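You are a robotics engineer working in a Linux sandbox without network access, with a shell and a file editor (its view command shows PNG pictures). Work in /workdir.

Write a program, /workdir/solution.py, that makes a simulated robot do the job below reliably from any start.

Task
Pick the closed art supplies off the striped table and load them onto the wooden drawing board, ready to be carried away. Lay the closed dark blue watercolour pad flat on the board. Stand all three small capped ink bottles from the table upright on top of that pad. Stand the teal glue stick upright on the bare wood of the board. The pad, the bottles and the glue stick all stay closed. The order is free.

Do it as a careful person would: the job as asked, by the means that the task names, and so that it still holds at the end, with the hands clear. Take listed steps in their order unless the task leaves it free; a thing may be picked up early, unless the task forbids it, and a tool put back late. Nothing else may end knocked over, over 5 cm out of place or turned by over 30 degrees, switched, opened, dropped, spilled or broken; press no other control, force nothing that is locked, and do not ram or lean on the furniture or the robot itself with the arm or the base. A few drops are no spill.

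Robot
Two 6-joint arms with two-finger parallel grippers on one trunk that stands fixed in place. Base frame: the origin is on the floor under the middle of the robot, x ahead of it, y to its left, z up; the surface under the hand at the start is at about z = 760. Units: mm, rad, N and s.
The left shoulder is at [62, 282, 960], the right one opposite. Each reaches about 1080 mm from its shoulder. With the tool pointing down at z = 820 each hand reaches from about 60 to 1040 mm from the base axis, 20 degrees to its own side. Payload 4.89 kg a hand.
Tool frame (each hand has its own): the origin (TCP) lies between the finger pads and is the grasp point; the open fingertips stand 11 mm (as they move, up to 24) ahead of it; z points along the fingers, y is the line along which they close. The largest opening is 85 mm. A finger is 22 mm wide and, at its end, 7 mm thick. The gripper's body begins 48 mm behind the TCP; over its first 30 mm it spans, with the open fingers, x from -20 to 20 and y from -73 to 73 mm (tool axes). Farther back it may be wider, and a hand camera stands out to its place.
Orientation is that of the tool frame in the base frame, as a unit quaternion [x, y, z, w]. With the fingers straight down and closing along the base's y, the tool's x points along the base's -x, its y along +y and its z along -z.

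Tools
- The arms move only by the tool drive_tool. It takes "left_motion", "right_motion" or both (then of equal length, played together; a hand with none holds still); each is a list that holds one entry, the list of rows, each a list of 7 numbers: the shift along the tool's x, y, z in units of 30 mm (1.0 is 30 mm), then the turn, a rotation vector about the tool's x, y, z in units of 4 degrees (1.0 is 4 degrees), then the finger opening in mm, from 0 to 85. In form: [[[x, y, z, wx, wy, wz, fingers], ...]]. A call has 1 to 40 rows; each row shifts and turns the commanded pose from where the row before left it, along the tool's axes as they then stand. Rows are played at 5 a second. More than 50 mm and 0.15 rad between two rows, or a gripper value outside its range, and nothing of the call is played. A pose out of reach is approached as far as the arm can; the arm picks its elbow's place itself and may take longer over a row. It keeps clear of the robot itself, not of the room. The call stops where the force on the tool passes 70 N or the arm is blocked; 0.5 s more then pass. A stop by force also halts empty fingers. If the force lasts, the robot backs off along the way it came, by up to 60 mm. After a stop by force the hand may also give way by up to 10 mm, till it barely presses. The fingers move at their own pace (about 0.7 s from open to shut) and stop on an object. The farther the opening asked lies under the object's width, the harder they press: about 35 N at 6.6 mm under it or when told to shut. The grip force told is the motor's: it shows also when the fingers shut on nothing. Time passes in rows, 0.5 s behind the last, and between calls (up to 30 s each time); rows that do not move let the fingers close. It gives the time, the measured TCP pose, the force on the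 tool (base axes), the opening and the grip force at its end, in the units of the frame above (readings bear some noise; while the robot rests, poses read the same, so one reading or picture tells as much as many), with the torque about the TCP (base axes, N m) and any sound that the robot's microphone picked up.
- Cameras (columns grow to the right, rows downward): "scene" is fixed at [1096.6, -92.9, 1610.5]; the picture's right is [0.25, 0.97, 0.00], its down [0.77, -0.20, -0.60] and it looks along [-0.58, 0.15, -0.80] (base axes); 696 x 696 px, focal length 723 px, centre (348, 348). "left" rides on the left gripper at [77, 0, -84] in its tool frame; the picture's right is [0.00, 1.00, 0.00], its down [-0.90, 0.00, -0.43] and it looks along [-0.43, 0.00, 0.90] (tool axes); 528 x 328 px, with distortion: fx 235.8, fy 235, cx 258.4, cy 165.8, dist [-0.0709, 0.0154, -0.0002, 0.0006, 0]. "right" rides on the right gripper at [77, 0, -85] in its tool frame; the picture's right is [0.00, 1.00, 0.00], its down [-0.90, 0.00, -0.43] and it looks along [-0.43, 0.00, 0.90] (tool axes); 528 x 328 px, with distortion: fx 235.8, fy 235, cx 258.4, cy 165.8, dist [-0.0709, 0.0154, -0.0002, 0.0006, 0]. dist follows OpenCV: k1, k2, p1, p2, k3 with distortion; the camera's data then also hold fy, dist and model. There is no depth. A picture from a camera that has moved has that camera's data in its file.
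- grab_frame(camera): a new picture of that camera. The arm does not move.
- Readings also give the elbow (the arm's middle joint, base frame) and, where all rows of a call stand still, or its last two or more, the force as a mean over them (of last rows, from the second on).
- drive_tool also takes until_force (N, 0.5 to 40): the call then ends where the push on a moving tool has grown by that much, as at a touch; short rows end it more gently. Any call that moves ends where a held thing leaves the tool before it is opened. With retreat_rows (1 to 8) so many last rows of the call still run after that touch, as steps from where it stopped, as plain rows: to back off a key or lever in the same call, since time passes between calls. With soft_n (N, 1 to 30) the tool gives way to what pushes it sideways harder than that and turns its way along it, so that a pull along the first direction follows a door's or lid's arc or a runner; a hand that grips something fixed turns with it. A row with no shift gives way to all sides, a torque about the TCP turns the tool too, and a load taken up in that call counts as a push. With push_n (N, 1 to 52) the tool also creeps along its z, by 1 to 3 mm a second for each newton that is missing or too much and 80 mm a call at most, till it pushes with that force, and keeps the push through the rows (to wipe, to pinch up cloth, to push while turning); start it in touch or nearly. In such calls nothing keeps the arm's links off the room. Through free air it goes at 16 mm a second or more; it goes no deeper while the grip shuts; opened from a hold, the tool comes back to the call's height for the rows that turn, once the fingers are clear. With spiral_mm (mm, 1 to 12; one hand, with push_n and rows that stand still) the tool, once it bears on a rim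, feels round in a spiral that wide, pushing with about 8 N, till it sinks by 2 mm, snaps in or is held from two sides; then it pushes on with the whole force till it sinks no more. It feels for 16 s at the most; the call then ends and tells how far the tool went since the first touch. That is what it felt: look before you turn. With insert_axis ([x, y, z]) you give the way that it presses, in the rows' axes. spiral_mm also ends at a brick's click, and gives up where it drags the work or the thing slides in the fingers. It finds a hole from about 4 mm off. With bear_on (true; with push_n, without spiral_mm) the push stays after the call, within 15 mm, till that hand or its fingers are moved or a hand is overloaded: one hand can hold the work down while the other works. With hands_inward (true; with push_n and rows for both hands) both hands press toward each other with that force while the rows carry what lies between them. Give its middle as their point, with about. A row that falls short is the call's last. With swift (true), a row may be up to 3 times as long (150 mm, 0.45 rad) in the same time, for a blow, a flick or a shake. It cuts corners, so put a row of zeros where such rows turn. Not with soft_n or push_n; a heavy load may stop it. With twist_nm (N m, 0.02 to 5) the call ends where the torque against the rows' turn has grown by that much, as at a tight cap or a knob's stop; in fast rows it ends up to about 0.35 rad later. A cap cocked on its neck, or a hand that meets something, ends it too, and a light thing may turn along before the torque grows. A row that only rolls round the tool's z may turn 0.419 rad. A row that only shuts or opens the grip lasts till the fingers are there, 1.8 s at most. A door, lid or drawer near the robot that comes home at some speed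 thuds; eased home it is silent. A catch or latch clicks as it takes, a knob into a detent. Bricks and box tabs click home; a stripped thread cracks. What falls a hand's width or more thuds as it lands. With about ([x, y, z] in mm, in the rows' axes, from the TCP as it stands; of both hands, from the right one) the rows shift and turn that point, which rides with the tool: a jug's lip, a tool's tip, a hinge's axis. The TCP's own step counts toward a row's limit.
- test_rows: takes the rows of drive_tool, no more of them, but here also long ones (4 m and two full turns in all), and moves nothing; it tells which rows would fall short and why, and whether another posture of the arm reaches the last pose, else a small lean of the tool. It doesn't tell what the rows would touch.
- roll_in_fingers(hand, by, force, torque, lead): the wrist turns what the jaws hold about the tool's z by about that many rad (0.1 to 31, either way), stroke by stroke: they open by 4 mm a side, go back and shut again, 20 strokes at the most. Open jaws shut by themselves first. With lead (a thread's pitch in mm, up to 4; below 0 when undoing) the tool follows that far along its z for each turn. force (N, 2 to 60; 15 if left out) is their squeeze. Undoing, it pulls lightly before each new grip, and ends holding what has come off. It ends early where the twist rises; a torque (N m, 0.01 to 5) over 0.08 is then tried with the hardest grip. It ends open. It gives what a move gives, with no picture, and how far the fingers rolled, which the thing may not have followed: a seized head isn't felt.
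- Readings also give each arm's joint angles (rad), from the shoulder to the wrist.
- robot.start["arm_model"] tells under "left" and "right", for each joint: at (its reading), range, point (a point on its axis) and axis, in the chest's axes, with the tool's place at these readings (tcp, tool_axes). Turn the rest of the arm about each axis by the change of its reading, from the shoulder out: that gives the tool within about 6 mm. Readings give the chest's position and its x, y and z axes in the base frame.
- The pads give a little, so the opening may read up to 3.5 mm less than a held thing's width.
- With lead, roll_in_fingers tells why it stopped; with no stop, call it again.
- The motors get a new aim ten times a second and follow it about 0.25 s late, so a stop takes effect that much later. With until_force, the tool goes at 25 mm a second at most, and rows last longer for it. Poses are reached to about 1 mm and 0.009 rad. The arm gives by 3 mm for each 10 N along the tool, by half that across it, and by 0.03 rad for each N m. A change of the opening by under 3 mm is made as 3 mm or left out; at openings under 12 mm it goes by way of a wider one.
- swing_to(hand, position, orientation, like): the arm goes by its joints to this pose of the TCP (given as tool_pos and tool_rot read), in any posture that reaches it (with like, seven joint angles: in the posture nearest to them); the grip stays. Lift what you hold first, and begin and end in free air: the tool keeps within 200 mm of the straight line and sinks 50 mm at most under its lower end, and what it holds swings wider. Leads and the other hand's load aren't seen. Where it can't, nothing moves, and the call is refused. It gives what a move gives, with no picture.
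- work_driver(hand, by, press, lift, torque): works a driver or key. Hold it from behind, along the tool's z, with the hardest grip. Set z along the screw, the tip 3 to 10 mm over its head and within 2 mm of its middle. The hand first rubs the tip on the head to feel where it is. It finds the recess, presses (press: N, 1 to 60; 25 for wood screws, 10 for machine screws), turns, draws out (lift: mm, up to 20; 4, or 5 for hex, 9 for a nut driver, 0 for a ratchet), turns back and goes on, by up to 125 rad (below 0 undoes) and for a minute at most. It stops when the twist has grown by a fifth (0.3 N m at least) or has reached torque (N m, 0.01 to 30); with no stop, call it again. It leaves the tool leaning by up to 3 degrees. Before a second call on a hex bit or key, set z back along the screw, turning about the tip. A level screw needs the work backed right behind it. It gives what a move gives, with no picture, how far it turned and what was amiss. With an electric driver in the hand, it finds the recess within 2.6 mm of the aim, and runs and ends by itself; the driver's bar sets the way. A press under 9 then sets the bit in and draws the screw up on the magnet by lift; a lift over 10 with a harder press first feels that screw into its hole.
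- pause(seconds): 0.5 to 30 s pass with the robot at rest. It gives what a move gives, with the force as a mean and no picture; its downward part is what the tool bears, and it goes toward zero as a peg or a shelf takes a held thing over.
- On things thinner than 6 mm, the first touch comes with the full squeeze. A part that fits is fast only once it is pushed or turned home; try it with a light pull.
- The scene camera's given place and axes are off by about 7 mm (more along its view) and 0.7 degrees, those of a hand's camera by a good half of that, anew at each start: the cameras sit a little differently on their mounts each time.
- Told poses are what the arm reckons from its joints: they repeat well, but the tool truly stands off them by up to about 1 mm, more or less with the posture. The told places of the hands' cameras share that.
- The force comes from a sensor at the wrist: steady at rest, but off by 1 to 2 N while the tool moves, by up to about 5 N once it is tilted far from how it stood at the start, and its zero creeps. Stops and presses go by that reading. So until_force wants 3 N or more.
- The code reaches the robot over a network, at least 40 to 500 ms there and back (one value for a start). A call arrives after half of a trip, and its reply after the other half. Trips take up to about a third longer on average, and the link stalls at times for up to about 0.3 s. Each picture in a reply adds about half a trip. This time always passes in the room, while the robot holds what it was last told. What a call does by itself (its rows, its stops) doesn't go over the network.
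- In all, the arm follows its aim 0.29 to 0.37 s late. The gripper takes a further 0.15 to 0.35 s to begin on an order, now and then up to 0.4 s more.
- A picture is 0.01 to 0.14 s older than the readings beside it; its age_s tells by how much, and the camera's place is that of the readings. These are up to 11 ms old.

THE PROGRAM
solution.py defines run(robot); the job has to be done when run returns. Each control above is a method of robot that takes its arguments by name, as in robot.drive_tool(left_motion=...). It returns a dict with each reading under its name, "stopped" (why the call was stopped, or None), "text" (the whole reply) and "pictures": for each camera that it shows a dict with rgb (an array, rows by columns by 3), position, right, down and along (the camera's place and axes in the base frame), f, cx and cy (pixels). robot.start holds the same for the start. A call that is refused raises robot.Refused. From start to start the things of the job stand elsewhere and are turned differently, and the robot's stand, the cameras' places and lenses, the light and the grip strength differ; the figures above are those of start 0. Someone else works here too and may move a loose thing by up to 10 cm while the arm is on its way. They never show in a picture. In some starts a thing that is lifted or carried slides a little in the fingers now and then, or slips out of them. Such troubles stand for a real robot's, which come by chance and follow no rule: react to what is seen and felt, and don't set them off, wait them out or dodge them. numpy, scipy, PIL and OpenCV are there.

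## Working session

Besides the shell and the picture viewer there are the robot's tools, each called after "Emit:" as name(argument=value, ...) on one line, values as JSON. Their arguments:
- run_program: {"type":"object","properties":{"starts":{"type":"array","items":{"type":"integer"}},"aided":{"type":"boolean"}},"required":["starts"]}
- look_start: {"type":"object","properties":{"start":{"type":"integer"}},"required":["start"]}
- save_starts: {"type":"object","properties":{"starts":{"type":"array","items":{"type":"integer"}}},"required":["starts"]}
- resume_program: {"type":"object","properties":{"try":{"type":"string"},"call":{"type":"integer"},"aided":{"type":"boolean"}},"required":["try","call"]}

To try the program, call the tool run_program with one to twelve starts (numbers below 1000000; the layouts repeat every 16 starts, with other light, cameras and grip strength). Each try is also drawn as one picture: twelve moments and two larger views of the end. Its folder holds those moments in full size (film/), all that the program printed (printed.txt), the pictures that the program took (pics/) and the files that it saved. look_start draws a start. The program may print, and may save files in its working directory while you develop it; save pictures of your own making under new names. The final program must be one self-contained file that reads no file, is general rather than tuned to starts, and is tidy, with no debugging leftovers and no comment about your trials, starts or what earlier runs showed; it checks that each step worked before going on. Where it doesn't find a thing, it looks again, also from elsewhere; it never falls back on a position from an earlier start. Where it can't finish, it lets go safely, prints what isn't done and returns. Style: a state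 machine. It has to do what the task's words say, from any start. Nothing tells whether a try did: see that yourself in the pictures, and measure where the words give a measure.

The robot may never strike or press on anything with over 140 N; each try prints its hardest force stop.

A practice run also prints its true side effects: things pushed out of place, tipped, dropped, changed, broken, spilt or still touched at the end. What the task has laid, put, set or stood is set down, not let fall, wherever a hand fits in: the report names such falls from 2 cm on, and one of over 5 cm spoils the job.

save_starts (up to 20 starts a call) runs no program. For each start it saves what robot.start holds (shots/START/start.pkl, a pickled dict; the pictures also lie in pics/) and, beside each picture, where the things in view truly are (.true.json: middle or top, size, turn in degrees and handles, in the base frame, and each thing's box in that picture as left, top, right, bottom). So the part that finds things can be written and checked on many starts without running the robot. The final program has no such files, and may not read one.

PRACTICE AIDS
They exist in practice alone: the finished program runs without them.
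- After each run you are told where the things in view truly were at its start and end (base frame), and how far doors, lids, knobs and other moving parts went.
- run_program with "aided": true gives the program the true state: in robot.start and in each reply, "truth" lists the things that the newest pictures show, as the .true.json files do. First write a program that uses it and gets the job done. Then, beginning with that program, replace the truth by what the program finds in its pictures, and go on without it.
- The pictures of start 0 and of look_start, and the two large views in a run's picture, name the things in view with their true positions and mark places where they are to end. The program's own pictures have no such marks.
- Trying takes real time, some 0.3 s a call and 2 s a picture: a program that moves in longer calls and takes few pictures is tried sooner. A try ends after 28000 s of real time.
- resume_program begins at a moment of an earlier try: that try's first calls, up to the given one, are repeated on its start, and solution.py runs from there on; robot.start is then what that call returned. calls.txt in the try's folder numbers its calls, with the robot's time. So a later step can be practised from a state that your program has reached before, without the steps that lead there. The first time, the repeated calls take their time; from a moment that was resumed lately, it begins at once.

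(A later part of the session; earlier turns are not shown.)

View /workdir/runs/037_start720013/film.png

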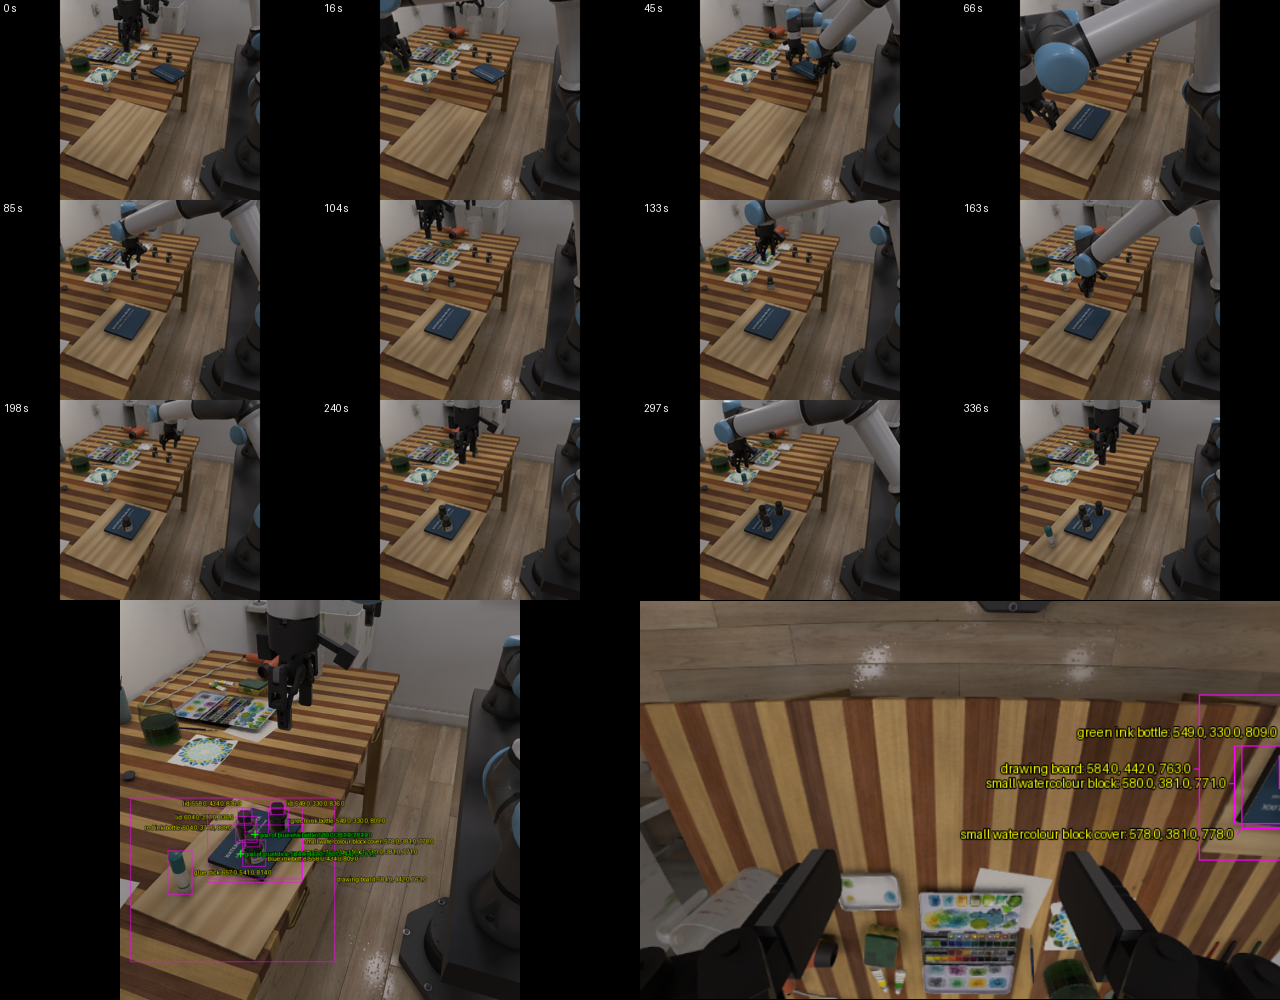

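View /workdir/runs/037_start640008/film.png

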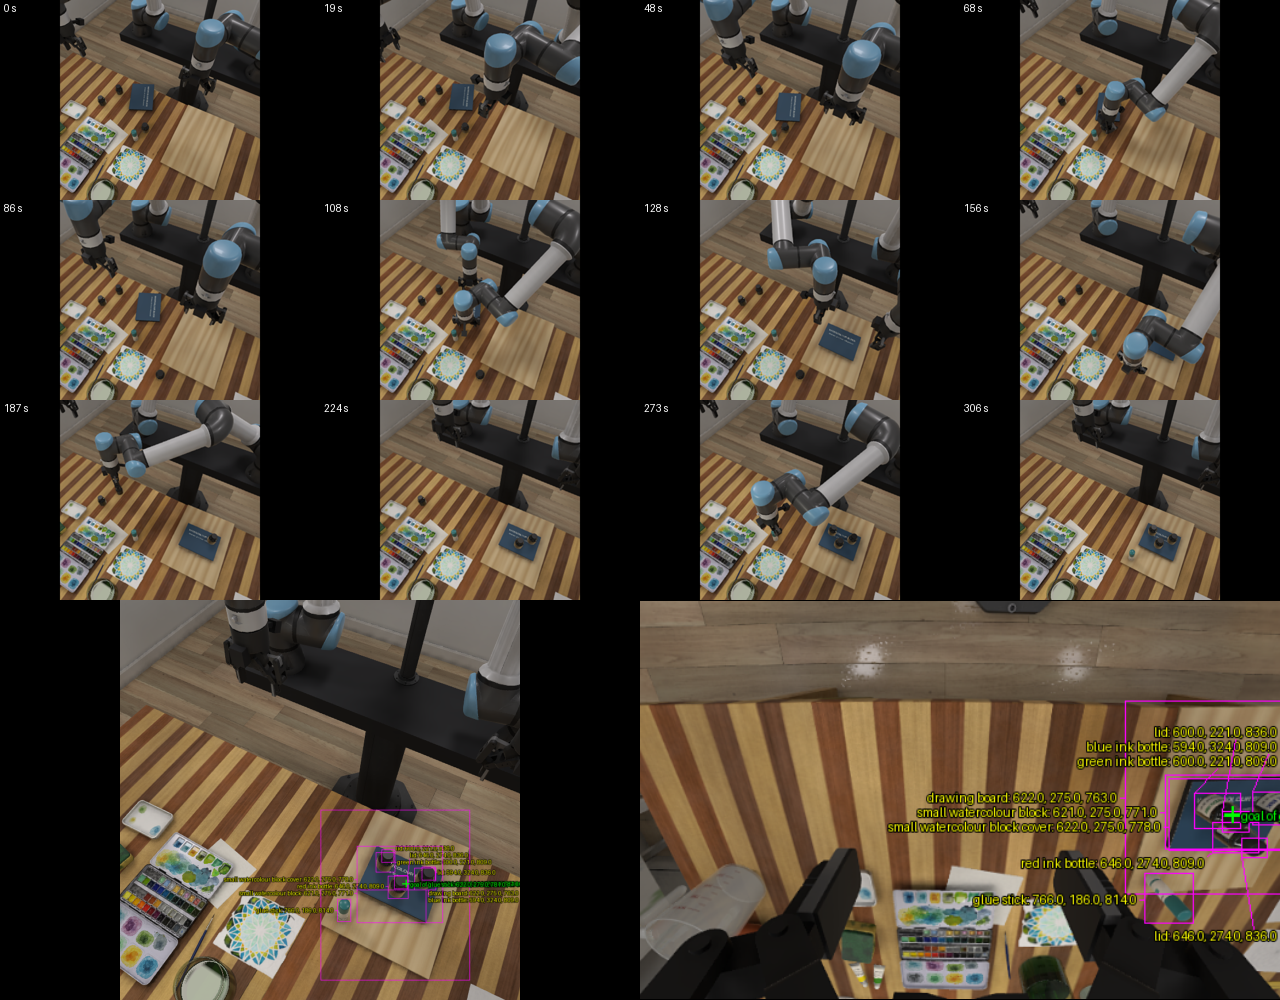

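View /workdir/runs/037_start740015/film.png

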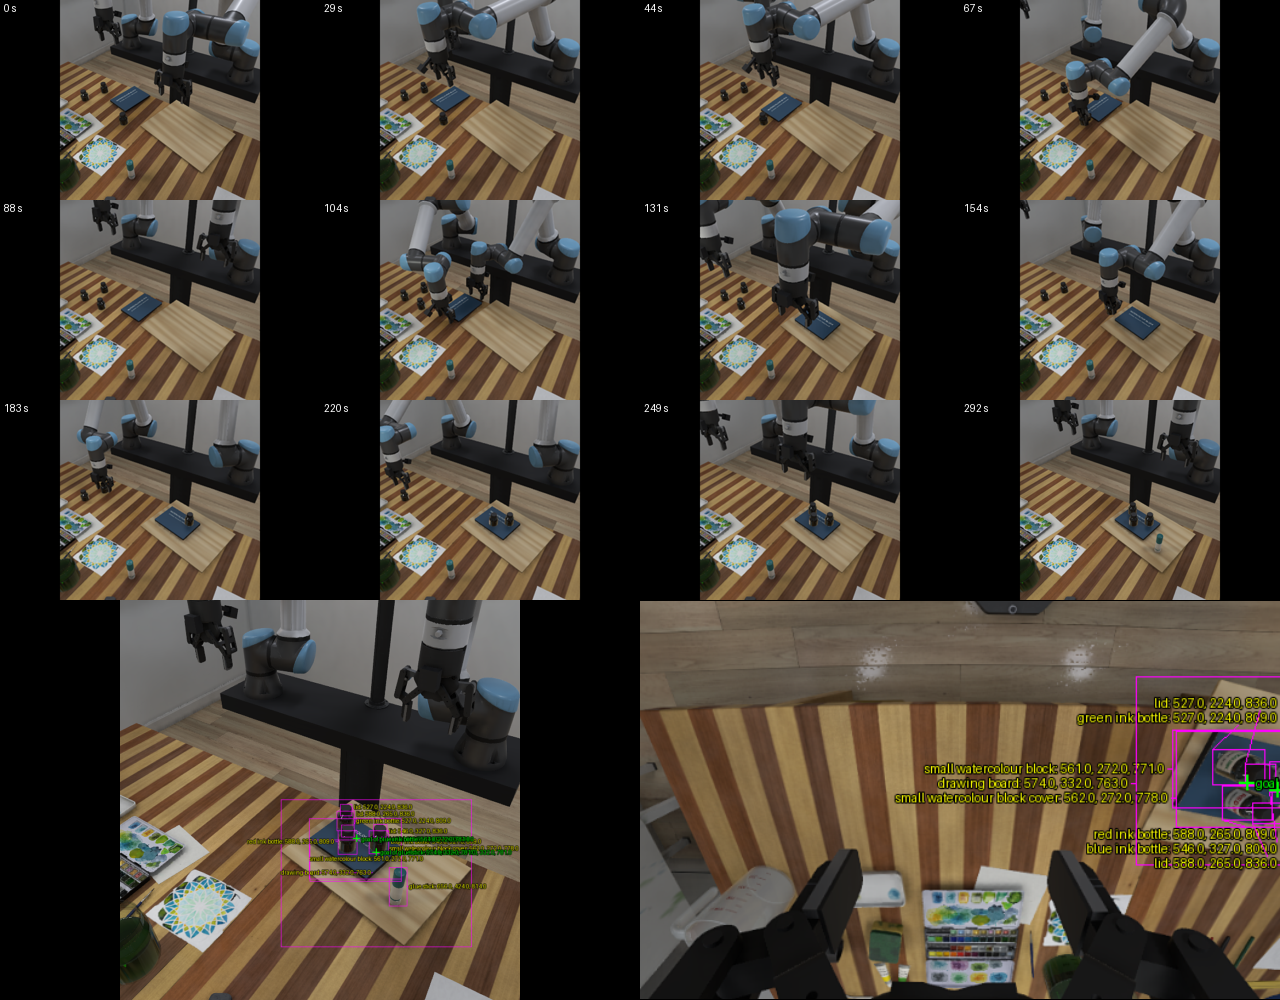

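```bash
cd /workdir && grep -v '^Done\.$' runs/036_*/printed.txt runs/037_*/printed.txt; echo; echo "printed Done: $(grep -l '^Done\.$' runs/036_*/printed.txt runs/037_*/printed.txt | wc -l)"; echo "file access / truth / debug in solution.py:"; grep -nE 'open\(|truth|pickle|imwrite|np\.(load|save)|TODO|debug' solution.py || echo none; python3 -m py_compile solution.py && echo compiles
```

```text
runs/036_start600004/printed.txt:The ink bottle slipped out of the fingers.
runs/036_start600004/printed.txt:The ink bottle slipped out of the fingers.
runs/036_start620006/printed.txt:The ink bottle slipped out of the fingers.
runs/037_start700010/printed.txt:The ink bottle slid 28 mm down in the fingers.
runs/037_start700010/printed.txt:The glue stick slid 32 mm down in the fingers.
runs/037_start720013/printed.txt:The ink bottle slipped out of the fingers.
runs/037_start720013/printed.txt:The ink bottle slipped out of the fingers.

printed Done: 24
file access / truth / debug in solution.py:
none
compiles
```

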